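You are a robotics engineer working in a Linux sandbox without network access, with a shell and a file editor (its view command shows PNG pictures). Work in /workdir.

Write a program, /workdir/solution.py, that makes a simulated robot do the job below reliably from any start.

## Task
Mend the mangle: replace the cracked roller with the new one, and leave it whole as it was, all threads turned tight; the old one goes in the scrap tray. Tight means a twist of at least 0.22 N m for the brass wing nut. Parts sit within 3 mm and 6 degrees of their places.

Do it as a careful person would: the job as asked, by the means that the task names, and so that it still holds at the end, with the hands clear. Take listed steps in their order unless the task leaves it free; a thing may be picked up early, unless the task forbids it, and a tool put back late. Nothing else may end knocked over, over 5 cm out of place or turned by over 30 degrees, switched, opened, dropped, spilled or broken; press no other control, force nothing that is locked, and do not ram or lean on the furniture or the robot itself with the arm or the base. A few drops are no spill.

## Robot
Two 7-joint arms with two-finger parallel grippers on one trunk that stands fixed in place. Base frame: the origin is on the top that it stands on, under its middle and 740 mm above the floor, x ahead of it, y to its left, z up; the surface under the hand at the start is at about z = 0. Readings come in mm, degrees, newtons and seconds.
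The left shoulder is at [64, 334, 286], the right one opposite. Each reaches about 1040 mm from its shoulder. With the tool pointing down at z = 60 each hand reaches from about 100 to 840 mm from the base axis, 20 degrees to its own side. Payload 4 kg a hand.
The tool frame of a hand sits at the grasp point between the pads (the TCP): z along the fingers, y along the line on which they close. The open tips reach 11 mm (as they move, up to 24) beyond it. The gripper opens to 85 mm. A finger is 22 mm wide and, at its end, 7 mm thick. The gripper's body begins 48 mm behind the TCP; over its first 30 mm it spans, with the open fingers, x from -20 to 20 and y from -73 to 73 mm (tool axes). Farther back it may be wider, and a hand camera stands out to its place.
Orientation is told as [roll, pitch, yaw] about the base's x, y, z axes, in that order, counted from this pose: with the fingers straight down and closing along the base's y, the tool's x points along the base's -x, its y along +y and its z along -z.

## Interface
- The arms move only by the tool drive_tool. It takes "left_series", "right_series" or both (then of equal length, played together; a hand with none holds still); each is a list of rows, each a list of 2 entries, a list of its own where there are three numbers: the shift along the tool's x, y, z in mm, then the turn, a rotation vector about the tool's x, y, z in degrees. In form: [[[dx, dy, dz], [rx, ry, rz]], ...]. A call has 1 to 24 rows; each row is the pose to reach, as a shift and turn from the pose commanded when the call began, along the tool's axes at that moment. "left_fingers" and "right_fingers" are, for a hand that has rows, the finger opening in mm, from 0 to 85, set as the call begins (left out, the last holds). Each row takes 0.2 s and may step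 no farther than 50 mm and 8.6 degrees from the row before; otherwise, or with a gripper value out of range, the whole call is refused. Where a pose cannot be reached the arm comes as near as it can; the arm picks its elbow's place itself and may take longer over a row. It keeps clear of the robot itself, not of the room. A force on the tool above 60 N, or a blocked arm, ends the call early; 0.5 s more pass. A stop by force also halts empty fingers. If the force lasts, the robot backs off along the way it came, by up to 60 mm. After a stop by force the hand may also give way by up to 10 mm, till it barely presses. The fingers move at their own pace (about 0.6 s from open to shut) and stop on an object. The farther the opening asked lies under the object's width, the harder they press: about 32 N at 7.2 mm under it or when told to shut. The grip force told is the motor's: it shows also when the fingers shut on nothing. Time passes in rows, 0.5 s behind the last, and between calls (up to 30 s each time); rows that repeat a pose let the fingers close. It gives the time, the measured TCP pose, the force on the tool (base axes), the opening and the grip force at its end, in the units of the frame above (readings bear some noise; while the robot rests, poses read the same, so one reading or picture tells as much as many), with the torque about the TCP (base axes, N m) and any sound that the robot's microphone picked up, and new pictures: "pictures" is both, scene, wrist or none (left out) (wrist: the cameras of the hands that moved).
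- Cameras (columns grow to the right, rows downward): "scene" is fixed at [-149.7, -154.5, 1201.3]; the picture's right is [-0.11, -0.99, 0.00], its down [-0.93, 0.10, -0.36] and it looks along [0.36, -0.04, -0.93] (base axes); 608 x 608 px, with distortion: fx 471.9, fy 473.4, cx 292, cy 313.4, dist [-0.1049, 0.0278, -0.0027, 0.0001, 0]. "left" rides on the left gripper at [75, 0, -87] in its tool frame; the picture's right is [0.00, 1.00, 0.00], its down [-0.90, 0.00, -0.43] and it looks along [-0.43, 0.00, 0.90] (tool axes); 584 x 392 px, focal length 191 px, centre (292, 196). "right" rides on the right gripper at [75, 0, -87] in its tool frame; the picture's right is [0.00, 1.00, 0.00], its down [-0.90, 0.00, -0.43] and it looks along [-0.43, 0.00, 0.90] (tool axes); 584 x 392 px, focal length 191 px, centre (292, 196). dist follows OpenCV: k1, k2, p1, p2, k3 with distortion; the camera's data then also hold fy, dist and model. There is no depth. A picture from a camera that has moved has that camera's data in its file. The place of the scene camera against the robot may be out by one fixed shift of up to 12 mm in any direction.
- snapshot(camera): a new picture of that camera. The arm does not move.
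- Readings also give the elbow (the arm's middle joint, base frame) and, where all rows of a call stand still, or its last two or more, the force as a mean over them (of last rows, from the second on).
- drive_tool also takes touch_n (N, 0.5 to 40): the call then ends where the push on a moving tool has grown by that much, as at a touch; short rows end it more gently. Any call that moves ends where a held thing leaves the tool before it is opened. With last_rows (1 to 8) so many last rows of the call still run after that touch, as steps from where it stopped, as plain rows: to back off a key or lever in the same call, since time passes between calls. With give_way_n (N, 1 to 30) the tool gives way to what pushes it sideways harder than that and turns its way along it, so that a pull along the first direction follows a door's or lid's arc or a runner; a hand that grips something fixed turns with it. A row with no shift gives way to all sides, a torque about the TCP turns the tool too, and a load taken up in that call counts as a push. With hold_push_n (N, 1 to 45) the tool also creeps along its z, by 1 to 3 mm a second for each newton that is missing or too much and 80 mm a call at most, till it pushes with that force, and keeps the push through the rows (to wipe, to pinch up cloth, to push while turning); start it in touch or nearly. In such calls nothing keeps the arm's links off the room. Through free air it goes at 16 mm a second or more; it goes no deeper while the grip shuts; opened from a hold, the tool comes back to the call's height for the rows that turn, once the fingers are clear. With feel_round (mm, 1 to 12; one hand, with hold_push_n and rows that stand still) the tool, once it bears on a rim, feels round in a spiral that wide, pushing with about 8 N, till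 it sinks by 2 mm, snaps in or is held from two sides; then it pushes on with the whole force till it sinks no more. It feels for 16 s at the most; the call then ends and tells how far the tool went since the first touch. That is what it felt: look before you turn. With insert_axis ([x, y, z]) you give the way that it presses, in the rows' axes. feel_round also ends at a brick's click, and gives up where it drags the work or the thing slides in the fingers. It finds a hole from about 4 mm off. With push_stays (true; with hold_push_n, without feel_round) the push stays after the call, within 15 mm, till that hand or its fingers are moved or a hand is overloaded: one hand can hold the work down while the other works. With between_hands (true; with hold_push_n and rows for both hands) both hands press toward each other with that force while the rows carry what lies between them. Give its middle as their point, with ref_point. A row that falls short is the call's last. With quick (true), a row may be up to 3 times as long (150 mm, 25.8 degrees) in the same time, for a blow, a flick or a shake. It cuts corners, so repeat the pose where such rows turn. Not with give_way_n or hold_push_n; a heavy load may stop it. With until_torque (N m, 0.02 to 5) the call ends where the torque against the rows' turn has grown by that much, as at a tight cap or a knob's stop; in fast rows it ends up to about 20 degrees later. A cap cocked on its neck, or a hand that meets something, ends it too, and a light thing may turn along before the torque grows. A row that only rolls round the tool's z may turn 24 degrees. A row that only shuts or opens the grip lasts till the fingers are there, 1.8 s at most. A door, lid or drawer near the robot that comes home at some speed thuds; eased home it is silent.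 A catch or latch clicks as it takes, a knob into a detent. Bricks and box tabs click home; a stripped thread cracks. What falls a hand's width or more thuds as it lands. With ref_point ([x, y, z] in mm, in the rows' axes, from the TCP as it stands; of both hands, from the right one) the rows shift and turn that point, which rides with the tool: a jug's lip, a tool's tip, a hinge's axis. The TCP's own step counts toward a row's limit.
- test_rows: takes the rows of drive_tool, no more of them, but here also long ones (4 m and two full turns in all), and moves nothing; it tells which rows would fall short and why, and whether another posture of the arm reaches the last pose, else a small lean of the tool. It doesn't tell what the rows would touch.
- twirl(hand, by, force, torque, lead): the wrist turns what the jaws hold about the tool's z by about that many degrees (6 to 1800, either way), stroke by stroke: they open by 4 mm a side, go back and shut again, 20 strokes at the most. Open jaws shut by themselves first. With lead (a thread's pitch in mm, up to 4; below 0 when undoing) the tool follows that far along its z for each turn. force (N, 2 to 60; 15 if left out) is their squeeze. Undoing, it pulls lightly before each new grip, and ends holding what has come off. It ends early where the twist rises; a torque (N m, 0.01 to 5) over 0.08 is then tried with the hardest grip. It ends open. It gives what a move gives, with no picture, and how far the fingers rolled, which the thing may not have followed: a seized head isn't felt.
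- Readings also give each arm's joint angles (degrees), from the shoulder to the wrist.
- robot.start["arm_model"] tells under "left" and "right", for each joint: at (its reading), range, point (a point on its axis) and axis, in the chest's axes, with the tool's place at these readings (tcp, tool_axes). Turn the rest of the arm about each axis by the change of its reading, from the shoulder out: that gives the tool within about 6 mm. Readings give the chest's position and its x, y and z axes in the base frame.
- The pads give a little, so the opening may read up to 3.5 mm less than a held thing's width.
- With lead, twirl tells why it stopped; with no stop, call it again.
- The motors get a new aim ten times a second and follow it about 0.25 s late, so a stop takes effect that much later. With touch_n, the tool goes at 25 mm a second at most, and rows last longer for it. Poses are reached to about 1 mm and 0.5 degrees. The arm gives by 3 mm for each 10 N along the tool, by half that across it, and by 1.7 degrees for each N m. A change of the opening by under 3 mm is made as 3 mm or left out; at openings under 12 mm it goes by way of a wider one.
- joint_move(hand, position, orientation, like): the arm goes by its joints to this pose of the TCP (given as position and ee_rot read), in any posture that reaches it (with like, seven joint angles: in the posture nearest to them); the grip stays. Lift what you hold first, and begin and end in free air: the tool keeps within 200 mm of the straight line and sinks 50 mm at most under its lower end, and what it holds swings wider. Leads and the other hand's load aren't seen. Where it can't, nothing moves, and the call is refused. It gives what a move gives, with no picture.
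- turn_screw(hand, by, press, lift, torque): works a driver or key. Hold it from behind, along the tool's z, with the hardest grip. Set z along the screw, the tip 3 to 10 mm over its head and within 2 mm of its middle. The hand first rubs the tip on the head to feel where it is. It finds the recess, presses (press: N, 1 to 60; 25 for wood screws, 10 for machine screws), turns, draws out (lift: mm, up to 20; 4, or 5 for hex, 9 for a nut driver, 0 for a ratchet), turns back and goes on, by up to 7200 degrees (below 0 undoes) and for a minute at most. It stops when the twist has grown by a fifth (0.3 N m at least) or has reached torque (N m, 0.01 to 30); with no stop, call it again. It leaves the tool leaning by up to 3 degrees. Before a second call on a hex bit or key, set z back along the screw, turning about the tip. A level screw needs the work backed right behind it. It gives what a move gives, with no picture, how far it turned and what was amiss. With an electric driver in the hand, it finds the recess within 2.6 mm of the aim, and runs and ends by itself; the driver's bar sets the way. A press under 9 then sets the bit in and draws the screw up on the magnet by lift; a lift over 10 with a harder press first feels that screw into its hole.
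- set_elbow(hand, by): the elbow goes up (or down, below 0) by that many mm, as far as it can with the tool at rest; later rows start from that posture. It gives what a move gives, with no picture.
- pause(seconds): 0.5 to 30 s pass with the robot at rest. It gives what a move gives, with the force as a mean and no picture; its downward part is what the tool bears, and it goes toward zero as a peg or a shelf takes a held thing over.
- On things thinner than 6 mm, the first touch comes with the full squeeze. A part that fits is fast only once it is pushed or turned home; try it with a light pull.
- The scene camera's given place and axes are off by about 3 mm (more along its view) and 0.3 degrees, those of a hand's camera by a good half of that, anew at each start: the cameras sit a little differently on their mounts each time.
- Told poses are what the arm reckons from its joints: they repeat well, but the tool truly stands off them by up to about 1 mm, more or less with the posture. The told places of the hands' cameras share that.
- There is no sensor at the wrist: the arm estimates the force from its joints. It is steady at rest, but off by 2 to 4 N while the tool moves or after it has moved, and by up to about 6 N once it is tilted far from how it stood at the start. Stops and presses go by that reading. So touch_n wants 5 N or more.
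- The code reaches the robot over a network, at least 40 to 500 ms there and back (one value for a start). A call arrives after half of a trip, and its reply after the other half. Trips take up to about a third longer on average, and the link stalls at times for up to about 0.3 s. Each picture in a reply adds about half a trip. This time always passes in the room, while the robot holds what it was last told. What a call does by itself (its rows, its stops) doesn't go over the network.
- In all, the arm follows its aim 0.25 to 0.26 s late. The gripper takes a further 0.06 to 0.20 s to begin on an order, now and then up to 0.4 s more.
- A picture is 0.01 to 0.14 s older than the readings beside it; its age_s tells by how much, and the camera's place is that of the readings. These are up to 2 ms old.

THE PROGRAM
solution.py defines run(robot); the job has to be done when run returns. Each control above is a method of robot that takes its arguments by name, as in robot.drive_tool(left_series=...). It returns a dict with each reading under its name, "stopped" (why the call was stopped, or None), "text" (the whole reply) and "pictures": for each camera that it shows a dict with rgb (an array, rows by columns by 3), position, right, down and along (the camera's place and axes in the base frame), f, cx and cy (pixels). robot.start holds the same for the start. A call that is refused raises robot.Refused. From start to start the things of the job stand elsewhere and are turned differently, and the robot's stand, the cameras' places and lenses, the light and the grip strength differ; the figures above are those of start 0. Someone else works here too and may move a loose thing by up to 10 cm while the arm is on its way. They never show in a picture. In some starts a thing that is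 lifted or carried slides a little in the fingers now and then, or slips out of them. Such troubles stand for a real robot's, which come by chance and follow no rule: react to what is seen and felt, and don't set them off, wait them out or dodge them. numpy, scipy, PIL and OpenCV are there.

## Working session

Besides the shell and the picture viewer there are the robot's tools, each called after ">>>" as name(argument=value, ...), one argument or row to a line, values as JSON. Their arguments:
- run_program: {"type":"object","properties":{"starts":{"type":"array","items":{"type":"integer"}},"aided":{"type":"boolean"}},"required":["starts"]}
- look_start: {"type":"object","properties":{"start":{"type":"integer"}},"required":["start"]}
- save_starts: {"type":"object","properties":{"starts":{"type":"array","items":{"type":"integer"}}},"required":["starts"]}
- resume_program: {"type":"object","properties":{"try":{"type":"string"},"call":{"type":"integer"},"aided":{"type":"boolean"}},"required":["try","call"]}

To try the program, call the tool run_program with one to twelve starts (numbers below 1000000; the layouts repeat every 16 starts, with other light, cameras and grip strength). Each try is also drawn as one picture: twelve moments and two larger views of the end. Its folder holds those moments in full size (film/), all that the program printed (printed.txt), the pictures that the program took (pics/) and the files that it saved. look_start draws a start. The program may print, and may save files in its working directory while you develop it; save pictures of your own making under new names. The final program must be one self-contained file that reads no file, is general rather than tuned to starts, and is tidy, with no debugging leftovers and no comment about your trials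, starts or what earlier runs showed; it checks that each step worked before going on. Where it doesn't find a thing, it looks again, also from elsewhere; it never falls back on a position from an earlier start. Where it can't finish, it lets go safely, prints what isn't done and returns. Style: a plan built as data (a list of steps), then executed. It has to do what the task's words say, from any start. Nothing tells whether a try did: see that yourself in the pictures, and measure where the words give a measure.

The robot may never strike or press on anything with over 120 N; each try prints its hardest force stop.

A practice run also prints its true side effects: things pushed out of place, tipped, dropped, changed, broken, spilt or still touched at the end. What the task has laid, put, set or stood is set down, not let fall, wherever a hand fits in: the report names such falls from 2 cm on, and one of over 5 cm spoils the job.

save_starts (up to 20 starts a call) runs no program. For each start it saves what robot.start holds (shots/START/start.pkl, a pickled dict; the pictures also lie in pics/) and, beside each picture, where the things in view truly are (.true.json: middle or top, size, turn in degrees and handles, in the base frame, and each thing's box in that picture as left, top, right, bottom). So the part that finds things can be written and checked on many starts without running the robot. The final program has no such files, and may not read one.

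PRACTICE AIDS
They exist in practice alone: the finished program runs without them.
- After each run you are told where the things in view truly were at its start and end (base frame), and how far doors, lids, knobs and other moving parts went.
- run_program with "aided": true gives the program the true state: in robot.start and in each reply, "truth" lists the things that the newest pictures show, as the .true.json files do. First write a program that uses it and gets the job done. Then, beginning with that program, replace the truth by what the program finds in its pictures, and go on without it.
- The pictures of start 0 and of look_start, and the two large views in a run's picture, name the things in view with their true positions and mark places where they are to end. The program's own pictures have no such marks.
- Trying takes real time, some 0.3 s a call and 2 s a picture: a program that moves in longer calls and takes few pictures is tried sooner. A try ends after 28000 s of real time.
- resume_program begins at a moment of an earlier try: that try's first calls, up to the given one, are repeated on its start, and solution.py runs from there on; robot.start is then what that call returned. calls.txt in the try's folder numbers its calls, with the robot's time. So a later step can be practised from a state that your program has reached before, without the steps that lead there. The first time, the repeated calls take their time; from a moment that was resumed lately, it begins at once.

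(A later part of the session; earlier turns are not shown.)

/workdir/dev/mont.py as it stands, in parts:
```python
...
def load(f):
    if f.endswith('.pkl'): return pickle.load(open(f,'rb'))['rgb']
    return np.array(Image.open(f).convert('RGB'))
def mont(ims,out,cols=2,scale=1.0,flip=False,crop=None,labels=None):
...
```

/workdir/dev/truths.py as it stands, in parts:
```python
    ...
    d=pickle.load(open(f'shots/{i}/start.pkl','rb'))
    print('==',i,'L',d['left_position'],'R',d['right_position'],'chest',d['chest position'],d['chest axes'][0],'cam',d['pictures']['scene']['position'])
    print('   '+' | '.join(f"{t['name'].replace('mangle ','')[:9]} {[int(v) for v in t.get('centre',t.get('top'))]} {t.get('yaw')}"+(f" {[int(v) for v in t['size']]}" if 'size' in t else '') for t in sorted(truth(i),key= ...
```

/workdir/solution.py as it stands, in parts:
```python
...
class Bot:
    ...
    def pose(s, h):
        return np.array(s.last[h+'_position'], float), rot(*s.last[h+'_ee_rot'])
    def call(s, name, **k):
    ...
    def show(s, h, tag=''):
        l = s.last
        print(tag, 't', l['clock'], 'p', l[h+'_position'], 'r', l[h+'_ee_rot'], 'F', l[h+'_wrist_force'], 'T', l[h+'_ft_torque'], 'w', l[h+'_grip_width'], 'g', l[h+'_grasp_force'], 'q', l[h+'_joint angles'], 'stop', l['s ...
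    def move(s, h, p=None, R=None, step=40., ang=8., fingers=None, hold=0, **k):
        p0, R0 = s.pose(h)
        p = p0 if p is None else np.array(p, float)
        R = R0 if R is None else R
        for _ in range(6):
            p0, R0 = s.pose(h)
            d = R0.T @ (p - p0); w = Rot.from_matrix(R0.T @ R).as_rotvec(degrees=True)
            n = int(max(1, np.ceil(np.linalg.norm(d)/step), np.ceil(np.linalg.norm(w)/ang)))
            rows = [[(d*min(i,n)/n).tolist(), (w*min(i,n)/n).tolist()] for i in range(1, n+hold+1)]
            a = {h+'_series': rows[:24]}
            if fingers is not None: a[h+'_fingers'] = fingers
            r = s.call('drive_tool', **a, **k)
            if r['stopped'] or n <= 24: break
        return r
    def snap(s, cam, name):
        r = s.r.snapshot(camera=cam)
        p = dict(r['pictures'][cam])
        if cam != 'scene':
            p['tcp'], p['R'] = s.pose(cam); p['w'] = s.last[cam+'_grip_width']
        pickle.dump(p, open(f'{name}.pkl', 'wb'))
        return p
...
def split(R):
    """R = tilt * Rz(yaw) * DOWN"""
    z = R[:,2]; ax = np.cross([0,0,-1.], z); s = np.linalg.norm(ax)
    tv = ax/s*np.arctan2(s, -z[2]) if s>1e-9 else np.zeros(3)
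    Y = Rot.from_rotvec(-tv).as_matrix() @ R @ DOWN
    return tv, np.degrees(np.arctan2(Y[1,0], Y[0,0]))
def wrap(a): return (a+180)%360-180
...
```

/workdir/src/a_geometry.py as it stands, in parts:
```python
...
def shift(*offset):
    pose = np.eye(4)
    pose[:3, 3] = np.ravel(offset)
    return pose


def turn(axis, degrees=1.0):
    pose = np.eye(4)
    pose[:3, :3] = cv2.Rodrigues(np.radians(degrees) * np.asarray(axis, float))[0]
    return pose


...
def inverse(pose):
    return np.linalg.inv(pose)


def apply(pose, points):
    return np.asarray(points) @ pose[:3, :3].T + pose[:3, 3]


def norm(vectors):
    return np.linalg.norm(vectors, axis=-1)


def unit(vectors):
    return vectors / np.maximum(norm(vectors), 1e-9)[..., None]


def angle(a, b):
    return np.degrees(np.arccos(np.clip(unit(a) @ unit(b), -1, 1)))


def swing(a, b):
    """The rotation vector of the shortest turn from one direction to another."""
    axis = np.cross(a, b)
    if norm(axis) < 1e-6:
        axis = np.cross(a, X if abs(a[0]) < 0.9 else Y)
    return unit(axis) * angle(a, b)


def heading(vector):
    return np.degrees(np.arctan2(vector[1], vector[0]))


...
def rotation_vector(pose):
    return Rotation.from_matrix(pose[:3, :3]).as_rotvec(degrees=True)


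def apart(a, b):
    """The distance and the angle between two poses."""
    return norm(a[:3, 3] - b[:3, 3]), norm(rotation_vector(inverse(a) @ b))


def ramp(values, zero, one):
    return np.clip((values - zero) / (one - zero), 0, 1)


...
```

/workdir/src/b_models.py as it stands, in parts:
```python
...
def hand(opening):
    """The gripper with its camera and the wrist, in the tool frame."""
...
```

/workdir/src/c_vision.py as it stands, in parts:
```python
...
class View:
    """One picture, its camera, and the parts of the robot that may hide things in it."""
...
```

```bash
cd /workdir; cat > src/e_arm.py <<'E'
# ---------------------------------------------------------------- the arms

class Setback(Exception):
    """Something did not go as it was meant to."""


def eased(count):
    """Shares of a way, in steps of 1 / count at most, that begin and end gently."""
    speeds = np.ones(int(np.ceil(count)) + (count > 1))
    speeds[[0, -1]] = 0.5
    return np.cumsum(speeds) / speeds.sum()


def straight(start, goal, pace):
    length, degrees = apart(start, goal)
    rotation = rotation_vector(inverse(start) @ goal)
    return [shift(share * (goal - start)[:3, 3]) @ start @ turn(rotation, share)
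            for share in eased(max(length / pace, degrees / 7, 1))]


def raised(pose, height):
    return shift(0, 0, height) @ pose


class Arm:
    """One arm: its readings, its reach and its plain moves."""

    def __init__(self, rig, side):
        self.rig, self.side = rig, side
        model = rig.readings["arm_model"][side]
        shoulder = np.array([*model["point"][0][:2], model["point"][1][2]])
        self.shoulder = rig.readings["chest position"] + shoulder @ np.array(rig.readings["chest axes"])
        self.outward = np.sign(self.shoulder[1])
        self.roll_sign = -np.sign(np.dot(model["axis"][-1], model["tool_axes"][2]))
        self.eye_error = np.zeros(3)
        self.calibrated = False

    def reading(self, name):
        return np.asarray(self.rig.readings[f"{self.side}_{name}"], float)

    @property
    def pose(self):
        pose = shift(self.reading("position"))
        pose[:3, :3] = Rotation.from_euler("xyz", self.reading("ee_rot"), degrees=True).as_matrix()
        return pose @ FINGERS_DOWN

    @property
    def opening(self):
        return float(self.reading("grip_width"))

    def links(self):
        joints = [self.shoulder, self.reading("elbow"), apply(self.pose, -WRIST_TO_TCP * Z)]
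        return [Body(link, shift(a) @ turn(swing(Z, b - a))) for link, a, b in zip(ARM_LINKS, joints, joints[1:])
                ] + [Body(hand(round(self.opening)), self.pose)]

    def polar(self, pose):
        """A pose as the wrist's radius and bearing from the shoulder, the TCP's height, roll and lean."""
        wrist = apply(pose, -WRIST_TO_TCP * Z) - self.shoulder
        local = turn(Z, -heading(wrist)) @ pose
        lean = swing(-Z, local[:3, 2])
        return np.array([norm(wrist[:2]), heading(wrist), pose[2, 3], heading((turn(-lean) @ local)[:, 0]), *lean[:2]])

    def from_polar(self, radius, bearing, height, roll=0, lean_x=0, lean_y=0):
        pose = (shift(self.shoulder) @ turn(Z, bearing) @ shift(radius, 0, 0) @ turn([lean_x, lean_y, 0])
                @ turn(Z, roll + 180) @ FINGERS_DOWN @ shift(0, 0, WRIST_TO_TCP))
        return raised(pose, height - pose[2, 3])

    def strain(self, pose):
        """How awkward a pose is for the arm: 0 is easy, and infinite is out of its reach."""
        wrist = apply(pose, -WRIST_TO_TCP * Z) - self.shoulder
        radius, bearing, _, roll = self.polar(pose)[:4]
        span = norm(wrist)
        if not 249 < span < 722 or radius < 100 or abs(bearing) > 125 or abs(roll) > 160:
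            return np.inf
        bend = np.degrees(np.arccos((span ** 2 + FOREARM ** 2 - UPPER_ARM ** 2) / (2 * span * FOREARM)))
        if angle(apply(turn(unit(np.cross(Z, wrist)), bend), wrist), pose[:3, 2]) > 113:
            return np.inf
        return ramp(abs(roll), 90, 160) + ramp(span, 600, 722) + 0.5 * ramp(span, 280, 249)

    def arc(self, start, goal, pace):
        """The way between two poses round the shoulder, which keeps the wrist within its range."""
        first, last = self.polar(start), self.polar(goal)
        roll = self.roll_sign * self.reading("joint angles")[-1]
        first[3] = roll + wrap(first[3] - roll) if abs(first[3]) > 150 else first[3]
        probes = [self.from_polar(*between) for between in np.linspace(first, last, 9)]
        longest = np.max([apart(a, b) for a, b in zip(probes, probes[1:])], axis=0)
        return [self.from_polar(*(first + share * (last - first))) for share in eased(max(*8 * longest / [pace, 8], 1))]

    def rows(self, poses):
        """As many of the poses as go into one call, as its rows."""
        steps = [inverse(self.pose) @ pose for pose in poses[:24]]
        rows = [[step[:3, 3].tolist(), rotation_vector(step).tolist()] for step in steps]
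        return list(itertools.takewhile(lambda row: norm(row[1]) < 170, rows))

    def drive(self, rows, fingers=None, **options):
        if fingers is not None:
            options[f"{self.side}_fingers"] = float(np.clip(fingers, 0, 85))
        return self.rig.call("drive_tool", **{f"{self.side}_series": rows}, **options)["stopped"]

    def follow(self, poses, fingers=None, **options):
        """Go through the poses; the answer is why the arm stopped early, if it did."""
        while poses:
            rows = self.rows(poses)
            stopped = self.drive(rows, fingers, **options)
            if stopped:
                return stopped
            poses, fingers = poses[len(rows):], None
        return None

    def run(self, poses, **options):
        stopped = self.follow(poses, **options)
        if stopped:
            raise Setback(stopped)

    def move(self, goal, pace=30.0, **options):
        self.run(straight(self.pose, goal, pace), **options)

    def settle(self, goal):
        """Take out what is left of the way to a pose."""
        for _ in range(4):
            length, degrees = apart(self.pose, goal)
            if length < 0.35 and degrees < 0.2:
                return
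            self.move(goal)

    def fingers(self, opening):
        self.drive([[[0, 0, 0], [0, 0, 0]]], opening)

    def look(self):
        picture = self.rig.call("snapshot", camera=self.side)["pictures"][self.side]
        return View(picture, self.rig.bodies(), self.pose[:3, :3] @ self.eye_error)


class Rig:
    """The whole robot, with its latest readings."""

    def __init__(self, robot):
        self.robot, self.readings = robot, dict(robot.start)
        self.arms = [Arm(self, "left"), Arm(self, "right")]
        self.trunk = [Body(MAST, HERE)] + [Body(ARM_BASE, shift(arm.shoulder * [1, 1, 0])) for arm in self.arms]

    def call(self, control, **arguments):
        try:
            reply = getattr(self.robot, control)(**arguments)
        except self.robot.Refused as refusal:
            raise Setback(f"{control} was refused: {refusal}") from refusal
        self.readings.update(reply)
        return reply

    def other(self, arm):
        return self.arms[1 - self.arms.index(arm)]

    def bodies(self):
        return self.trunk + [body for arm in self.arms for body in arm.links()]

    def overview(self):
        return View(self.call("snapshot", camera="scene")["pictures"]["scene"], self.bodies())


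E
cat > dev/build.py <<'E'
import glob,sys
s=''.join(open(f).read() for f in sorted(glob.glob('/workdir/src/*.py'))).rstrip()+'\n'
for f in sys.argv[1:]: s+='\n\n'+open('/workdir/dev/'+f+'.py').read()
compile(s,'solution.py','exec'); open('/workdir/solution.py','w').write(s); print(s.count('\n'),'lines')
E
cat > dev/hook.py <<'E'
# ---- development hooks (not part of the final program)
import pickle as _pk, time as _tm, sys as _sys
np.set_printoptions(precision=1, suppress=True, linewidth=220)
_LOG = open('log.txt', 'w', buffering=1); _N = {'call': 0, 'pic': 0}
def log(*a): print(*a, file=_LOG)
def ps(T): return f"{T[:3,3]} yaw {heading(T[:3,0]):.1f} tilt {angle(T[:3,2],Z):.1f}"
def _who():
    f = _sys._getframe(2); L = []
    while f and len(L) < 3:
        if f.f_code.co_name not in ('drive', 'follow', 'run', 'move', '<listcomp>', '<genexpr>', 'wrapped'): L.append(f.f_code.co_name)
        f = f.f_back
    return '<'.join(L)
_call = Rig.call
def _logged(self, control, **k):
    r = _call(self, control, **k); _N['call'] += 1; _N['rig'] = self
    side = k.get('hand') or k.get('camera') or ('left' if 'left_series' in k else 'right')
    if control == 'snapshot':
        _N['pic'] += 1
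        p = dict(r['pictures'][side]); p['truth'] = r.get('truth'); _N['truth'] = r.get('truth')
        p['rgb'] = cv2.imencode('.png', np.asarray(p['rgb'], np.uint8))[1]
        p['readings'] = {a: b for a, b in self.readings.items() if a not in ('pictures', 'truth', 'text')}; p['side'] = side
        p['eye_error'] = {a.side: a.eye_error for a in self.arms}
        if 'state' in _N: p['state'] = _N['state']()
        _pk.dump(p, open(f"v{_N['pic']:03d}.pkl", 'wb')); log(f"  #{_N['call']} PIC v{_N['pic']:03d} {side} {_who()}")
    elif control == 'test_rows': log(f"  #{_N['call']} test {side} {_who()}", r['text'][:400].replace('\n', ' | '))
    else:
        g = lambda n: r[f'{side}_{n}']
        snd = [l for l in r['text'].split('\n') if not l.startswith(('left', 'right', 'chest', 'clock')) and l.strip()]
        log(f"  #{_N['call']} {control[:5]} {side[0]} {_who()} n{len(k.get(side+'_series',[]))} t{r['clock']} p{g('position')} r{g('ee_rot')} F{g('wrist_force')} Tz{g('ft_torque')[2]} w{g('grip_width')} g{g('grasp_force')} q{[round(a) for a in g('joint angles')]} ez{g('elbow')[2]:.0f}".replace(', ', ','), ' | '.join(snd)[:170])
    return r
Rig.call = _logged
E
cat > dev/x1.py <<'E'
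def run(robot):
    rig = Rig(robot)
    arms = sorted(rig.arms, key=lambda a: a.outward * a.pose[1, 3])
    def go(a, *p): a.run(a.arc(a.pose, a.from_polar(*p), 40))
    for a in arms: a.look()
    for a in arms: go(a, 200, 0, 450)
    rig.overview()
    for a in arms:
        for r, b, lean in ((300, 0, 0), (200, 25, -20), (330, 50, 0)):
            go(a, r, -a.outward * b, 380, 0, 0, lean); a.look()
        go(a, 200, 0, 450)
    a = rig.arms[1]
    for tgt in ((300, 20, 400, 40), (280, 10, 380, -60), (330, 30, 360, 90)):
        go(a, *tgt); G = a.from_polar(*tgt)
        for i in range(5):
            log('   err', np.round((G - a.pose)[:3, 3], 2).tolist(), round(apart(G, a.pose)[1], 2)); a.move(G)
    rig.call('set_elbow', hand='right', by=100)
    go(a, 300, 20, 380, 0)
    for p in ([195, -341, 160], [150, -330, 230], [1000, -330, 100]):
        G = shift(p) @ turn(Z, -90) @ FINGERS_DOWN
        r = robot.test_rows(right_series=a.rows([raised(G, 150), G])); log({k: v for k, v in r.items()})
E
python dev/build.py hook x1
```

```text
675 lines
```

>>> run_program(
  starts=[0,1,2,3,4,5,7,8,9,11,14,15],
  aided=true,
)

```text
start 0: the program ran to its end; ended at 68 s after 45 calls; force stops 0; side effects: none; picture: runs/011_start0/film.png
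truly, at the start (base frame, mm): new roller middle [237.0, -59.0, 23.0], turned -178.0 degrees; pressure bar middle [245.0, -250.0, 186.0], turned -90.0 degrees; bearing block middle [245.0, -119.0, 137.0], turned 90.0 degrees; bearing block middle [245.0, -380.0, 137.0], turned -90.0 degrees; brass wing nut middle [245.0, -109.0, 204.0], turned -90.0 degrees; brass wing nut middle [245.0, -391.0, 204.0], turned -90.0 degrees; cracked roller middle [245.0, -250.0, 126.0], turned -90.0 degrees; mangle scrap top [170.0, -610.0, 4.0], turned -90.0 degrees; mangle leaflet middle [476.0, 173.0, 133.0], turned -90.0 degrees; table mangle crank middle [245.0, -282.0, 74.0], turned to 0.0 degrees (shut 0.0, open 360.0)
truly, at the end (base frame, mm): new roller middle [237.0, -59.0, 23.0], turned -178.0 degrees; pressure bar middle [245.0, -250.0, 186.0], turned -90.0 degrees; bearing block middle [245.0, -119.0, 137.0], turned 90.0 degrees; coil spring middle [245.0, -109.0, 163.0], turned -90.0 degrees; bearing block middle [245.0, -380.0, 137.0], turned -90.0 degrees; coil spring middle [245.0, -391.0, 163.0], turned -90.0 degrees; brass wing nut middle [245.0, -109.0, 204.0], turned -90.0 degrees; brass wing nut middle [245.0, -391.0, 204.0], turned -90.0 degrees; cracked roller middle [245.0, -250.0, 126.0], turned -90.0 degrees; mangle scrap top [170.0, -610.0, 4.0], turned -90.0 degrees; table mangle crank middle [245.0, -282.0, 74.0], turned to 0.0 degrees (shut 0.0, open 360.0)
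truly, parts that move: table mangle crank turns from 0 (shut) to 360 (open) degrees: 0 at the start, 0 to 0 on the way, 0 at the end

start 1: the program ran to its end; ended at 55 s after 44 calls; force stops 0; side effects: none; picture: runs/011_start1/film.png
truly, at the start (base frame, mm): new roller middle [78.0, 104.0, 28.0], turned 7.0 degrees; pressure bar middle [195.0, -200.0, 186.0], turned -90.0 degrees; bearing block middle [195.0, -69.0, 137.0], turned 90.0 degrees; coil spring middle [195.0, -59.0, 163.0], turned -90.0 degrees; bearing block middle [195.0, -330.0, 137.0], turned -90.0 degrees; coil spring middle [195.0, -341.0, 163.0], turned -90.0 degrees; brass wing nut middle [195.0, -59.0, 204.0], turned -90.0 degrees; brass wing nut middle [195.0, -341.0, 204.0], turned -90.0 degrees; cracked roller middle [195.0, -200.0, 126.0], turned -90.0 degrees; mangle scrap top [120.0, -560.0, 4.0], turned -90.0 degrees; mangle leaflet middle [382.0, 183.0, 133.0], turned -93.0 degrees
truly, at the end (base frame, mm): new roller middle [78.0, 104.0, 28.0], turned 7.0 degrees; pressure bar middle [195.0, -200.0, 186.0], turned -90.0 degrees; bearing block middle [195.0, -69.0, 137.0], turned 90.0 degrees; coil spring middle [195.0, -59.0, 163.0], turned -90.0 degrees; bearing block middle [195.0, -330.0, 137.0], turned -90.0 degrees; coil spring middle [195.0, -341.0, 163.0], turned -90.0 degrees; brass wing nut middle [195.0, -59.0, 204.0], turned -90.0 degrees; brass wing nut middle [195.0, -341.0, 204.0], turned -90.0 degrees; cracked roller middle [195.0, -200.0, 126.0], turned -90.0 degrees; mangle scrap top [120.0, -560.0, 4.0], turned -90.0 degrees; table mangle crank middle [195.0, -232.0, 74.0], turned to 0.0 degrees (shut 0.0, open 360.0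); mangle leaflet middle [382.0, 183.0, 133.0], turned -93.0 degrees
truly, parts that move: table mangle crank turns from 0 (shut) to 360 (open) degrees: 0 at the start, 0 to 0 on the way, 0 at the end

start 2: the program ran to its end; ended at 60 s after 44 calls; force stops 0; side effects: none; picture: runs/011_start2/film.png
truly, at the start (base frame, mm): new roller middle [81.0, 142.0, 23.0], turned -153.0 degrees; pressure bar middle [245.0, 150.0, 186.0], turned -90.0 degrees; bearing block middle [245.0, 281.0, 137.0], turned 90.0 degrees; bearing block middle [245.0, 20.0, 137.0], turned -90.0 degrees; brass wing nut middle [245.0, 291.0, 204.0], turned -90.0 degrees; brass wing nut middle [245.0, 9.0, 204.0], turned -90.0 degrees; cracked roller middle [245.0, 150.0, 126.0], turned -90.0 degrees; mangle scrap top [170.0, -210.0, 4.0], turned -90.0 degrees; table mangle crank middle [245.0, 118.0, 74.0], turned to 0.0 degrees (shut 0.0, open 360.0)
truly, at the end (base frame, mm): new roller middle [81.0, 142.0, 23.0], turned -153.0 degrees; pressure bar middle [245.0, 150.0, 186.0], turned -90.0 degrees; bearing block middle [245.0, 281.0, 137.0], turned 90.0 degrees; bearing block middle [245.0, 20.0, 137.0], turned -90.0 degrees; coil spring middle [245.0, 9.0, 163.0], turned -90.0 degrees; brass wing nut middle [245.0, 291.0, 204.0], turned -90.0 degrees; brass wing nut middle [245.0, 9.0, 204.0], turned -90.0 degrees; cracked roller middle [245.0, 150.0, 126.0], turned -90.0 degrees; mangle scrap top [170.0, -210.0, 4.0], turned -90.0 degrees; scrubbing brush middle [540.0, -270.0, 21.0], turned -75.0 degrees; scrap tray middle [170.0, -210.0, 14.0], turned -90.0 degrees; table mangle crank middle [245.0, 118.0, 74.0], turned to 0.0 degrees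 (shut 0.0, open 360.0); tall cup middle [560.0, -430.0, 48.0], turned 90.0 degrees
truly, parts that move: table mangle crank turns from 0 (shut) to 360 (open) degrees: 0 at the start, 0 to 0 on the way, 0 at the end

start 3: the program ran to its end; ended at 59 s after 44 calls; force stops 0; side effects: none; picture: runs/011_start3/film.png
truly, at the start (base frame, mm): new roller middle [184.0, -48.0, 28.0], turned -1.0 degrees; pressure bar middle [245.0, -300.0, 186.0], turned -90.0 degrees; bearing block middle [245.0, -169.0, 137.0], turned 90.0 degrees; coil spring middle [245.0, -159.0, 163.0], turned -90.0 degrees; bearing block middle [245.0, -431.0, 137.0], turned -90.0 degrees; coil spring middle [245.0, -441.0, 163.0], turned -90.0 degrees; brass wing nut middle [245.0, -159.0, 204.0], turned -90.0 degrees; brass wing nut middle [245.0, -441.0, 204.0], turned -90.0 degrees; cracked roller middle [245.0, -300.0, 126.0], turned -90.0 degrees; mangle scrap top [170.0, -660.0, 4.0], turned -90.0 degrees; mangle leaflet middle [449.0, 70.0, 133.0], turned -84.0 degrees; table mangle crank middle [245.0, -333.0, 74.0], turned to 0.0 degrees (shut 0.0, open 360.0); roller rest middle [185.0, -9.0, 6.0], turned -91.0 degrees
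truly, at the end (base frame, mm): new roller middle [184.0, -48.0, 28.0], turned -1.0 degrees; pressure bar middle [245.0, -300.0, 186.0], turned -90.0 degrees; bearing block middle [245.0, -169.0, 137.0], turned 90.0 degrees; coil spring middle [245.0, -159.0, 163.0], turned -90.0 degrees; bearing block middle [245.0, -431.0, 137.0], turned -90.0 degrees; coil spring middle [245.0, -441.0, 163.0], turned -90.0 degrees; brass wing nut middle [245.0, -159.0, 204.0], turned -90.0 degrees; brass wing nut middle [245.0, -441.0, 204.0], turned -90.0 degrees; cracked roller middle [245.0, -300.0, 126.0], turned -90.0 degrees; mangle scrap top [170.0, -660.0, 4.0], turned -90.0 degrees; table mangle crank middle [245.0, -333.0, 74.0], turned to 0.0 degrees (shut 0.0, open 360.0); mangle leaflet middle [449.0, 70.0, 133.0], turned -84.0 degrees
truly, parts that move: table mangle crank turns from 0 (shut) to 360 (open) degrees: 0 at the start, 0 to 0 on the way, 0 at the end

start 4: the program ran to its end; ended at 61 s after 45 calls; force stops 0; side effects: none; picture: runs/011_start4/film.png
truly, at the start (base frame, mm): new roller middle [227.0, 64.0, 28.0], turned 19.0 degrees; pressure bar middle [245.0, -250.0, 186.0], turned -90.0 degrees; bearing block middle [245.0, -119.0, 137.0], turned 90.0 degrees; coil spring middle [245.0, -109.0, 163.0], turned -90.0 degrees; bearing block middle [245.0, -381.0, 137.0], turned -90.0 degrees; coil spring middle [245.0, -391.0, 163.0], turned -90.0 degrees; brass wing nut middle [245.0, -109.0, 204.0], turned -90.0 degrees; brass wing nut middle [245.0, -391.0, 204.0], turned -90.0 degrees; cracked roller middle [245.0, -250.0, 126.0], turned -90.0 degrees; mangle scrap top [170.0, -610.0, 4.0], turned -90.0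 degrees; mangle leaflet middle [474.0, 50.0, 133.0], turned -93.0 degrees; table mangle crank middle [245.0, -283.0, 74.0], turned to 0.0 degrees (shut 0.0, open 360.0)
truly, at the end (base frame, mm): new roller middle [227.0, 64.0, 28.0], turned 19.0 degrees; pressure bar middle [245.0, -250.0, 186.0], turned -90.0 degrees; bearing block middle [245.0, -119.0, 137.0], turned 90.0 degrees; coil spring middle [245.0, -109.0, 163.0], turned -90.0 degrees; bearing block middle [245.0, -381.0, 137.0], turned -90.0 degrees; coil spring middle [245.0, -391.0, 163.0], turned -90.0 degrees; brass wing nut middle [245.0, -109.0, 204.0], turned -90.0 degrees; brass wing nut middle [245.0, -391.0, 204.0], turned -90.0 degrees; cracked roller middle [245.0, -250.0, 126.0], turned -90.0 degrees; mangle scrap top [170.0, -610.0, 4.0], turned -90.0 degrees; table mangle crank middle [245.0, -283.0, 74.0], turned to 0.0 degrees (shut 0.0, open 360.0); mangle leaflet middle [474.0, 50.0, 133.0], turned -93.0 degrees
truly, parts that move: table mangle crank turns from 0 (shut) to 360 (open) degrees: 0 at the start, 0 to 0 on the way, 0 at the end

start 5: the program ran to its end; ended at 59 s after 45 calls; force stops 0; side effects: none; picture: runs/011_start5/film.png
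truly, at the start (base frame, mm): new roller middle [206.0, -15.0, 28.0], turned -30.0 degrees; pressure bar middle [195.0, -300.0, 186.0], turned -90.0 degrees; bearing block middle [195.0, -169.0, 137.0], turned 90.0 degrees; coil spring middle [195.0, -159.0, 163.0], turned -90.0 degrees; bearing block middle [195.0, -431.0, 137.0], turned -90.0 degrees; coil spring middle [195.0, -441.0, 163.0], turned -90.0 degrees; brass wing nut middle [195.0, -159.0, 204.0], turned -90.0 degrees; brass wing nut middle [195.0, -441.0, 204.0], turned -90.0 degrees; cracked roller middle [195.0, -300.0, 126.0], turned -90.0 degrees; mangle scrap top [120.0, -660.0, 4.0], turned -90.0 degrees; mangle leaflet middle [439.0, 69.0, 133.0], turned -89.0 degrees; table mangle crank middle [195.0, -333.0, 74.0], turned to 0.0 degrees (shut 0.0, open 360.0); roller rest middle [226.0, 19.0, 6.0], turned -120.0 degrees
truly, at the end (base frame, mm): new roller middle [206.0, -15.0, 28.0], turned -30.0 degrees; pressure bar middle [195.0, -300.0, 186.0], turned -90.0 degrees; bearing block middle [195.0, -169.0, 137.0], turned 90.0 degrees; coil spring middle [195.0, -159.0, 163.0], turned -90.0 degrees; bearing block middle [195.0, -431.0, 137.0], turned -90.0 degrees; coil spring middle [195.0, -441.0, 163.0], turned -90.0 degrees; brass wing nut middle [195.0, -159.0, 204.0], turned -90.0 degrees; brass wing nut middle [195.0, -441.0, 204.0], turned -90.0 degrees; cracked roller middle [195.0, -300.0, 126.0], turned -90.0 degrees; mangle scrap top [120.0, -660.0, 4.0], turned -90.0 degrees; table mangle crank middle [195.0, -333.0, 74.0], turned to 0.0 degrees (shut 0.0, open 360.0); mangle leaflet middle [439.0, 69.0, 133.0], turned -89.0 degrees
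truly, parts that move: table mangle crank turns from 0 (shut) to 360 (open) degrees: 0 at the start, 0 to 0 on the way, 0 at the end

start 7: the program ran to its end; ended at 57 s after 44 calls; force stops 0; side effects: none; picture: runs/011_start7/film.png
truly, at the start (base frame, mm): new roller middle [93.0, 110.0, 28.0], turned 4.0 degrees; pressure bar middle [195.0, -200.0, 186.0], turned -90.0 degrees; bearing block middle [195.0, -69.0, 137.0], turned 90.0 degrees; coil spring middle [195.0, -59.0, 163.0], turned -90.0 degrees; bearing block middle [195.0, -331.0, 137.0], turned -90.0 degrees; coil spring middle [195.0, -341.0, 163.0], turned -90.0 degrees; brass wing nut middle [195.0, -59.0, 204.0], turned -90.0 degrees; brass wing nut middle [195.0, -341.0, 204.0], turned -90.0 degrees; cracked roller middle [195.0, -200.0, 126.0], turned -90.0 degrees; mangle scrap top [120.0, -560.0, 4.0], turned -90.0 degrees; table mangle crank middle [195.0, -233.0, 74.0], turned to 0.0 degrees (shut 0.0, open 360.0); mangle leaflet middle [361.0, 242.0, 133.0], turned -87.0 degrees
truly, at the end (base frame, mm): new roller middle [93.0, 110.0, 28.0], turned 4.0 degrees; pressure bar middle [195.0, -200.0, 186.0], turned -90.0 degrees; bearing block middle [195.0, -69.0, 137.0], turned 90.0 degrees; coil spring middle [195.0, -59.0, 163.0], turned -90.0 degrees; bearing block middle [195.0, -331.0, 137.0], turned -90.0 degrees; coil spring middle [195.0, -341.0, 163.0], turned -90.0 degrees; brass wing nut middle [195.0, -59.0, 204.0], turned -90.0 degrees; brass wing nut middle [195.0, -341.0, 204.0], turned -90.0 degrees; cracked roller middle [195.0, -200.0, 126.0], turned -90.0 degrees; table mangle crank middle [195.0, -233.0, 74.0], turned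 to 0.0 degrees (shut 0.0, open 360.0); mangle leaflet middle [361.0, 242.0, 133.0], turned -87.0 degrees
truly, parts that move: table mangle crank turns from 0 (shut) to 360 (open) degrees: 0 at the start, 0 to 0 on the way, 0 at the end

start 8: the program ran to its end; ended at 63 s after 45 calls; force stops 0; side effects: none; picture: runs/011_start8/film.png
truly, at the start (base frame, mm): new roller middle [209.0, -36.0, 23.0], turned -173.0 degrees; pressure bar middle [195.0, -250.0, 186.0], turned -90.0 degrees; bearing block middle [195.0, -119.0, 137.0], turned 90.0 degrees; coil spring middle [195.0, -109.0, 163.0], turned -90.0 degrees; bearing block middle [195.0, -380.0, 137.0], turned -90.0 degrees; brass wing nut middle [195.0, -109.0, 204.0], turned -90.0 degrees; brass wing nut middle [195.0, -391.0, 204.0], turned -90.0 degrees; cracked roller middle [195.0, -250.0, 126.0], turned -90.0 degrees; mangle scrap top [120.0, -610.0, 4.0], turned -90.0 degrees; mangle leaflet middle [415.0, 220.0, 133.0], turned -89.0 degrees; table mangle crank middle [195.0, -282.0, 74.0], turned to 0.0 degrees (shut 0.0, open 360.0)
truly, at the end (base frame, mm): new roller middle [209.0, -36.0, 23.0], turned -173.0 degrees; pressure bar middle [195.0, -250.0, 186.0], turned -90.0 degrees; bearing block middle [195.0, -119.0, 137.0], turned 90.0 degrees; coil spring middle [195.0, -109.0, 163.0], turned -90.0 degrees; bearing block middle [195.0, -380.0, 137.0], turned -90.0 degrees; coil spring middle [195.0, -391.0, 163.0], turned -90.0 degrees; brass wing nut middle [195.0, -109.0, 204.0], turned -90.0 degrees; brass wing nut middle [195.0, -391.0, 204.0], turned -90.0 degrees; cracked roller middle [195.0, -250.0, 126.0], turned -90.0 degrees; table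 mangle crank middle [195.0, -282.0, 74.0], turned to 0.0 degrees (shut 0.0, open 360.0); mangle leaflet middle [415.0, 220.0, 133.0], turned -89.0 degrees
truly, parts that move: table mangle crank turns from 0 (shut) to 360 (open) degrees: 0 at the start, 0 to 0 on the way, 0 at the end

start 9: the program ran to its end; ended at 63 s after 45 calls; force stops 0; side effects: none; picture: runs/011_start9/film.png
truly, at the start (base frame, mm): new roller middle [203.0, -2.0, 23.0], turned -180.0 degrees; pressure bar middle [195.0, -200.0, 186.0], turned -90.0 degrees; bearing block middle [195.0, -69.0, 137.0], turned 90.0 degrees; bearing block middle [195.0, -330.0, 137.0], turned -90.0 degrees; brass wing nut middle [195.0, -59.0, 204.0], turned -90.0 degrees; brass wing nut middle [195.0, -341.0, 204.0], turned -90.0 degrees; cracked roller middle [195.0, -200.0, 126.0], turned -90.0 degrees; mangle scrap top [120.0, -560.0, 4.0], turned -90.0 degrees; mangle leaflet middle [449.0, 200.0, 133.0], turned -90.0 degrees; table mangle crank middle [195.0, -232.0, 74.0], turned to 0.0 degrees (shut 0.0, open 360.0)
truly, at the end (base frame, mm): new roller middle [203.0, -2.0, 23.0], turned -180.0 degrees; pressure bar middle [195.0, -200.0, 186.0], turned -90.0 degrees; bearing block middle [195.0, -69.0, 137.0], turned 90.0 degrees; coil spring middle [195.0, -59.0, 163.0], turned -90.0 degrees; bearing block middle [195.0, -330.0, 137.0], turned -90.0 degrees; coil spring middle [195.0, -341.0, 163.0], turned -90.0 degrees; brass wing nut middle [195.0, -59.0, 204.0], turned -90.0 degrees; brass wing nut middle [195.0, -341.0, 204.0], turned -90.0 degrees; cracked roller middle [195.0, -200.0, 126.0], turned -90.0 degrees; mangle scrap top [120.0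, -560.0, 4.0], turned -90.0 degrees; table mangle crank middle [195.0, -232.0, 74.0], turned to 0.0 degrees (shut 0.0, open 360.0); mangle leaflet middle [449.0, 200.0, 133.0], turned -90.0 degrees
truly, parts that move: table mangle crank turns from 0 (shut) to 360 (open) degrees: 0 at the start, 0 to 0 on the way, 0 at the end

start 11: the program ran to its end; ended at 57 s after 44 calls; force stops 0; side effects: none; picture: runs/011_start11/film.png
truly, at the start (base frame, mm): new roller middle [333.0, 287.0, 23.0], turned -93.0 degrees; pressure bar middle [245.0, 150.0, 186.0], turned -90.0 degrees; bearing block middle [245.0, 281.0, 137.0], turned 90.0 degrees; coil spring middle [245.0, 291.0, 163.0], turned -90.0 degrees; bearing block middle [245.0, 19.0, 137.0], turned -90.0 degrees; coil spring middle [245.0, 9.0, 163.0], turned -90.0 degrees; brass wing nut middle [245.0, 291.0, 204.0], turned -90.0 degrees; brass wing nut middle [245.0, 9.0, 204.0], turned -90.0 degrees; cracked roller middle [245.0, 150.0, 126.0], turned -90.0 degrees; mangle scrap top [170.0, -210.0, 4.0], turned -90.0 degrees; table mangle crank middle [245.0, 117.0, 74.0], turned to 0.0 degrees (shut 0.0, open 360.0)
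truly, at the end (base frame, mm): new roller middle [333.0, 287.0, 23.0], turned -93.0 degrees; pressure bar middle [245.0, 150.0, 186.0], turned -90.0 degrees; bearing block middle [245.0, 281.0, 137.0], turned 90.0 degrees; coil spring middle [245.0, 291.0, 163.0], turned -90.0 degrees; bearing block middle [245.0, 19.0, 137.0], turned -90.0 degrees; coil spring middle [245.0, 9.0, 163.0], turned -90.0 degrees; brass wing nut middle [245.0, 291.0, 204.0], turned -90.0 degrees; brass wing nut middle [245.0, 9.0, 204.0], turned -90.0 degrees; cracked roller middle [245.0, 150.0, 126.0], turned -90.0 degrees; mangle scrap top [170.0, -210.0, 4.0], turned -90.0 degrees; scrap tray middle [170.0, -210.0, 14.0], turned -90.0 degrees; scrubbing brush middle [540.0, -270.0, 21.0], turned -75.0 degrees; table mangle crank middle [245.0, 117.0, 74.0], turned to 0.0 degrees (shut 0.0, open 360.0); tall cup middle [560.0, -430.0, 48.0], turned 90.0 degrees
truly, parts that move: table mangle crank turns from 0 (shut) to 360 (open) degrees: 0 at the start, 0 to 0 on the way, 0 at the end

start 14: the program ran to its end; ended at 60 s after 45 calls; force stops 0; side effects: none; picture: runs/011_start14/film.png
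truly, at the start (base frame, mm): new roller middle [113.0, -147.0, 23.0], turned 87.0 degrees; pressure bar middle [245.0, -250.0, 186.0], turned -90.0 degrees; bearing block middle [245.0, -119.0, 137.0], turned 90.0 degrees; coil spring middle [245.0, -109.0, 163.0], turned -90.0 degrees; bearing block middle [245.0, -380.0, 137.0], turned -90.0 degrees; brass wing nut middle [245.0, -109.0, 204.0], turned -90.0 degrees; brass wing nut middle [245.0, -391.0, 204.0], turned -90.0 degrees; cracked roller middle [245.0, -250.0, 126.0], turned -90.0 degrees; mangle scrap top [170.0, -610.0, 4.0], turned -90.0 degrees; mangle leaflet middle [458.0, 113.0, 133.0], turned -95.0 degrees; table mangle crank middle [245.0, -282.0, 74.0], turned to 0.0 degrees (shut 0.0, open 360.0)
truly, at the end (base frame, mm): new roller middle [113.0, -147.0, 23.0], turned 87.0 degrees; pressure bar middle [245.0, -250.0, 186.0], turned -90.0 degrees; bearing block middle [245.0, -119.0, 137.0], turned 90.0 degrees; coil spring middle [245.0, -109.0, 163.0], turned -90.0 degrees; bearing block middle [245.0, -380.0, 137.0], turned -90.0 degrees; coil spring middle [245.0, -391.0, 163.0], turned -90.0 degrees; brass wing nut middle [245.0, -109.0, 204.0], turned -90.0 degrees; brass wing nut middle [245.0, -391.0, 204.0], turned -90.0 degrees; cracked roller middle [245.0, -250.0, 126.0], turned -90.0 degrees; mangle scrap top [170.0, -610.0, 4.0], turned -90.0 degrees; table mangle crank middle [245.0, -282.0, 74.0], turned to 0.0 degrees (shut 0.0, open 360.0)
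truly, parts that move: table mangle crank turns from 0 (shut) to 360 (open) degrees: 0 at the start, 0 to 0 on the way, 0 at the end

start 15: the program ran to its end; ended at 61 s after 44 calls; force stops 0; side effects: none; picture: runs/011_start15/film.png
truly, at the start (base frame, mm): new roller middle [255.0, 98.0, 28.0], turned -23.0 degrees; pressure bar middle [245.0, -200.0, 186.0], turned -90.0 degrees; bearing block middle [245.0, -69.0, 137.0], turned 90.0 degrees; bearing block middle [245.0, -330.0, 137.0], turned -90.0 degrees; brass wing nut middle [245.0, -59.0, 204.0], turned -90.0 degrees; brass wing nut middle [245.0, -341.0, 204.0], turned -90.0 degrees; cracked roller middle [245.0, -200.0, 126.0], turned -90.0 degrees; mangle scrap top [170.0, -560.0, 4.0], turned -90.0 degrees; mangle leaflet middle [499.0, 200.0, 133.0], turned -90.0 degrees; table mangle crank middle [245.0, -232.0, 74.0], turned to 0.0 degrees (shut 0.0, open 360.0)
truly, at the end (base frame, mm): new roller middle [255.0, 98.0, 28.0], turned -23.0 degrees; pressure bar middle [245.0, -200.0, 186.0], turned -90.0 degrees; bearing block middle [245.0, -69.0, 137.0], turned 90.0 degrees; coil spring middle [245.0, -59.0, 163.0], turned -90.0 degrees; bearing block middle [245.0, -330.0, 137.0], turned -90.0 degrees; coil spring middle [245.0, -341.0, 163.0], turned -90.0 degrees; brass wing nut middle [245.0, -59.0, 204.0], turned -90.0 degrees; brass wing nut middle [245.0, -341.0, 204.0], turned -90.0 degrees; cracked roller middle [245.0, -200.0, 126.0], turned -90.0 degrees; table mangle crank middle [245.0, -232.0, 74.0], turned to 0.0 degrees (shut 0.0, open 360.0)
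truly, parts that move: table mangle crank turns from 0 (shut) to 360 (open) degrees: 0 at the start, 0 to 0 on the way, 0 at the end
```

```bash
cd /workdir; sed -n '1,17p' runs/011_start1/log.txt | grep -v PIC | sed -E 's/F\[.*g[0-9.-]+ //' | cut -c1-150; for s in 1 2 5 14; do grep err runs/011_start$s/log.txt | sed 's/   err //; s/, /,/g' | tr '\n' ';'; echo; done; tail -6 runs/011_start1/log.txt | cut -c1-900; cat >> dev/lib.py <<'E'
class FakeRobot:
    def __init__(s,rd): s.start=rd
def ld(f):
    p=pickle.load(open(f if f.startswith('/') else '/workdir/runs/'+f+'.pkl','rb')); p['rgb']=cv2.imdecode(p['rgb'],1)
    rig=Rig(FakeRobot(p['readings'])); T=None; e=0.0
    for a in rig.arms:
        a.eye_error=p['eye_error'][a.side]
        if a.side==p['side']: T=a.pose; e=T[:3,:3]@a.eye_error
    v=View(p,rig.bodies(),e); v.tool=T; v.truth=p.get('truth'); v.rig=rig; v.side=p['side']; v.state=p.get('state'); return v
E
python - <<'E'
import sys; sys.path.insert(0,'/workdir/dev')
from lib import *
ims=[]
for s in (11,7):
    V=[ld(f'011_start{s}/v{i:03d}') for i in range(3,10)]
    ims+=[cv2.resize(V[0].rgb,(392,392),interpolation=cv2.INTER_AREA)]+[v.rgb for v in V[1:]]+[ld(f'011_start{s}/v001').rgb]
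mont(ims,'/workdir/dev/a.png',4,0.8)
E
```

```text
  #3 drive l go<<module><_run_code n22 t5.3 p[281.4,320.0,444.9] r[-0.2,0.2,168.3] q[30,-14,19,92,5,101,1] ez695 
  #4 drive l go<<module><_run_code n2 t6.3 p[259.3,329.8,449.8] r[0.2,0.0,-179.9] q[27,-16,17,93,5,103,-10] ez690 
  #5 drive r go<<module><_run_code n22 t11.3 p[261.4,-332.2,453.3] r[0.2,-0.1,168.2] q[-24,-15,-15,91,-4,103,-3] ez692 
  #6 drive r go<<module><_run_code n2 t12.2 p[259.8,-330.3,449.8] r[-0.1,0.2,-180.0] q[-21,-15,-13,92,-4,102,8] ez691 
  #8 drive l go<<module><_run_code n5 t13.9 p[360.5,330.0,379.8] r[0.1,-0.3,-180.0] q[25,-2,24,95,1,87,-1] ez706 
  #10 drive l go<<module><_run_code n6 t15.8 p[336.1,199.9,379.5] r[-0.5,20.3,154.8] q[38,-16,8,110,5,66,-6] ez690 
  #12 drive l go<<module><_run_code n6 t17.7 p[272.0,77.8,380.8] r[0.1,-0.2,130.0] q[48,2,-2,90,0,87,0] ez706 
  #14 drive l go<<module><_run_code n9 t20.2 p[260.3,330.6,449.1] r[0.4,0.3,-180.0] q[28,-17,18,93,5,102,-10] ez689 
  #15 drive r go<<module><_run_code n5 t21.8 p[360.1,-329.7,379.9] r[-0.1,-0.2,-179.8] q[-19,-1,-18,94,0,87,1] ez706 
  #17 drive r go<<module><_run_code n5 t23.5 p[337.1,-201.0,379.8] r[0.3,20.1,-154.9] q[-11,-17,-23,109,-12,68,15] ez687 
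[-0.26,-0.97,-0.2] 0.37;[0.64,1.13,0.4] 0.41;[-0.36,0.33,0.3] 0.22;[0.54,-0.57,-0.6] 0.36;[-0.26,0.53,0.7] 0.22;[-0.22,-0.55,-0.2] 0.37;[0.78,0.15,-0.5] 0.37;[-0.42,-0.05,0.6] 0.1;[-0.32,-0.05,0.1] 0.14;[0.38,0.25,0.4] 0.57;[-0.18,-0.68,0.3] 0.37;[-0.28,0.92,0.4] 0.3;[0.12,-0.28,-0.7] 0.3;[-0.38,0.12,0.5] 0.28;[0.42,-0.48,-0.3] 0.3;
[-0.16,-0.57,-0.6] 0.22;[0.74,0.43,0.5] 0.37;[-0.36,0.33,-0.2] 0.25;[-0.26,0.23,-0.1] 0.25;[0.14,-0.67,-0.1] 0.54;[-0.02,0.15,0.2] 0.51;[0.18,-0.05,0.3] 0.37;[-0.12,-0.05,0.2] 0.36;[-0.02,0.05,0.3] 0.36;[0.18,0.05,-0.8] 0.37;[0.02,-0.48,-0.2] 0.22;[-0.28,0.52,0.3] 0.42;[-0.18,0.32,0.2] 0.36;[0.32,-0.78,-0.9] 0.28;[-0.08,0.02,0.2] 0.42;
[-0.79,0.21,0.9] 0.32;[-0.09,-0.29,-0.1] 0.3;[0.51,0.51,-0.1] 0.32;[-0.39,-0.19,0.2] 0.42;[-0.59,0.11,0.3] 0.17;[0.25,0.92,-0.4] 0.42;[-0.05,-0.68,0.7] 0.25;[-0.75,0.02,-0.6] 0.25;[0.75,-0.08,0.9] 0.25;[-0.25,-0.68,-0.7] 0.62;[-0.21,0.2,0.3] 0.22;[-0.01,0.3,-0.2] 0.28;[0.59,-0.6,-0.4] 0.22;[0.29,0.3,-0.4] 0.51;[-0.21,0.2,0.7] 0.14;
[-0.26,-0.47,1.7] 0.76;[-0.56,0.63,-0.9] 0.3;[0.14,-0.57,0.2] 0.28;[0.54,0.13,0.1] 0.25;[-0.16,-0.27,-0.2] 0.33;[0.38,1.05,0.3] 0.25;[-0.22,-0.75,0.0] 0.1;[0.38,0.85,0.0] 0.14;[-0.12,-0.65,0.2] 0.58;[-0.62,-0.35,-0.5] 0.14;[0.52,0.22,0.5] 0.22;[-0.68,0.02,0.4] 0.22;[0.12,0.32,-0.8] 0.41;[0.12,0.32,0.5] 0.46;[-0.28,-0.88,-0.7] 0.14;
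  #39 drive r <module><_run_code<_run_module_as_main n1 t50.8 p[346.0,-165.7,359.6] r[0.3,0.2,-60.0] F[-0.1,-0.4,2.4] Tz0.08 w85.2 g0.1 q[1,3,-30,94,2,83,89] ez706 
  #40 set_e r <module><_run_code<_run_module_as_main n0 t51.7 p[345.8,-165.2,359.4] r[0.2,0.1,-59.9] F[0.3,-0.2,1.4] Tz0.07 w85.2 g0.1 q[1,4,-30,94,2,83,88] ez706 
  #41 drive r go<<module><_run_code n14 t55.0 p[342.0,-228.2,380.5] r[0.0,0.1,-160.0] F[-0.4,0.1,0.7] Tz-0.01 w85.2 g0.0 q[-3,-2,-22,94,0,87,1] ez706 
{'stopped': None, 'text': 'right hand would fall short: row 2 (row 2: joint 4 at its end (1 is at the shoulder); short by 16.0 mm and 0.0 degrees; no clear posture reaches the last pose from here; it does with the tool turned by [0.0, 15.0, 0.0] degrees about the base axes)', 'right hand would fall short': 'row 2 (row 2: joint 4 at its end (1 is at the shoulder); short by 16.0 mm and 0.0 degrees; no clear posture reaches the last pose from here; it does with the tool turned by [0.0, 15.0, 0.0] degrees about the base axes)', 'truth': [{'name': 'new roller', 'centre': [78.0, 104.0, 28.0], 'size': [248.0, 45.0, 45.0], 'yaw': 7.0, 'tilt': 2, 'foot_top_z': [5.0, 52.0]}, {'name': 'pressure bar', 'centre': [195.0, -200.0, 186.0], 'size': [320.0, 34.0, 16.0], 'yaw': -90.0, 'tilt': 0, 'foot_top_z': [178.0, 194.0]}, {'name': 'bearing block', 'centre': [195.0, -69.0, 137.0], 'size': [49.0, 32.0, 22
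{'stopped': None, 'text': "right hand would fall short: row 2 (row 2: the arm would meet the robot's body; short by 110.0 mm and 0.0 degrees; no clear posture reaches the last pose from here)", 'right hand would fall short': "row 2 (row 2: the arm would meet the robot's body; short by 110.0 mm and 0.0 degrees; no clear posture reaches the last pose from here)", 'truth': [{'name': 'new roller', 'centre': [78.0, 104.0, 28.0], 'size': [248.0, 45.0, 45.0], 'yaw': 7.0, 'tilt': 2, 'foot_top_z': [5.0, 52.0]}, {'name': 'pressure bar', 'centre': [195.0, -200.0, 186.0], 'size': [320.0, 34.0, 16.0], 'yaw': -90.0, 'tilt': 0, 'foot_top_z': [178.0, 194.0]}, {'name': 'bearing block', 'centre': [195.0, -69.0, 137.0], 'size': [49.0, 32.0, 22.0], 'yaw': 90.0, 'tilt': 0, 'foot_top_z': [126.0, 148.0]}, {'name': 'coil spring', 'centre': [195.0, -59.0, 163.0], 'size': [21.0, 21.0, 30.0], 'yaw': -90.0, 'tilt':
{'stopped': None, 'text': 'right hand would fall short: row 1, 2 (row 1: joint 4 at its end (1 is at the shoulder); short by 294.0 mm and 30.0 degrees; no clear posture reaches the last pose from here)', 'right hand would fall short': 'row 1, 2 (row 1: joint 4 at its end (1 is at the shoulder); short by 294.0 mm and 30.0 degrees; no clear posture reaches the last pose from here)', 'truth': [{'name': 'new roller', 'centre': [78.0, 104.0, 28.0], 'size': [248.0, 45.0, 45.0], 'yaw': 7.0, 'tilt': 2, 'foot_top_z': [5.0, 52.0]}, {'name': 'pressure bar', 'centre': [195.0, -200.0, 186.0], 'size': [320.0, 34.0, 16.0], 'yaw': -90.0, 'tilt': 0, 'foot_top_z': [178.0, 194.0]}, {'name': 'bearing block', 'centre': [195.0, -69.0, 137.0], 'size': [49.0, 32.0, 22.0], 'yaw': 90.0, 'tilt': 0, 'foot_top_z': [126.0, 148.0]}, {'name': 'coil spring', 'centre': [195.0, -59.0, 163.0], 'size': [21.0, 21.0, 30.0], '
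```

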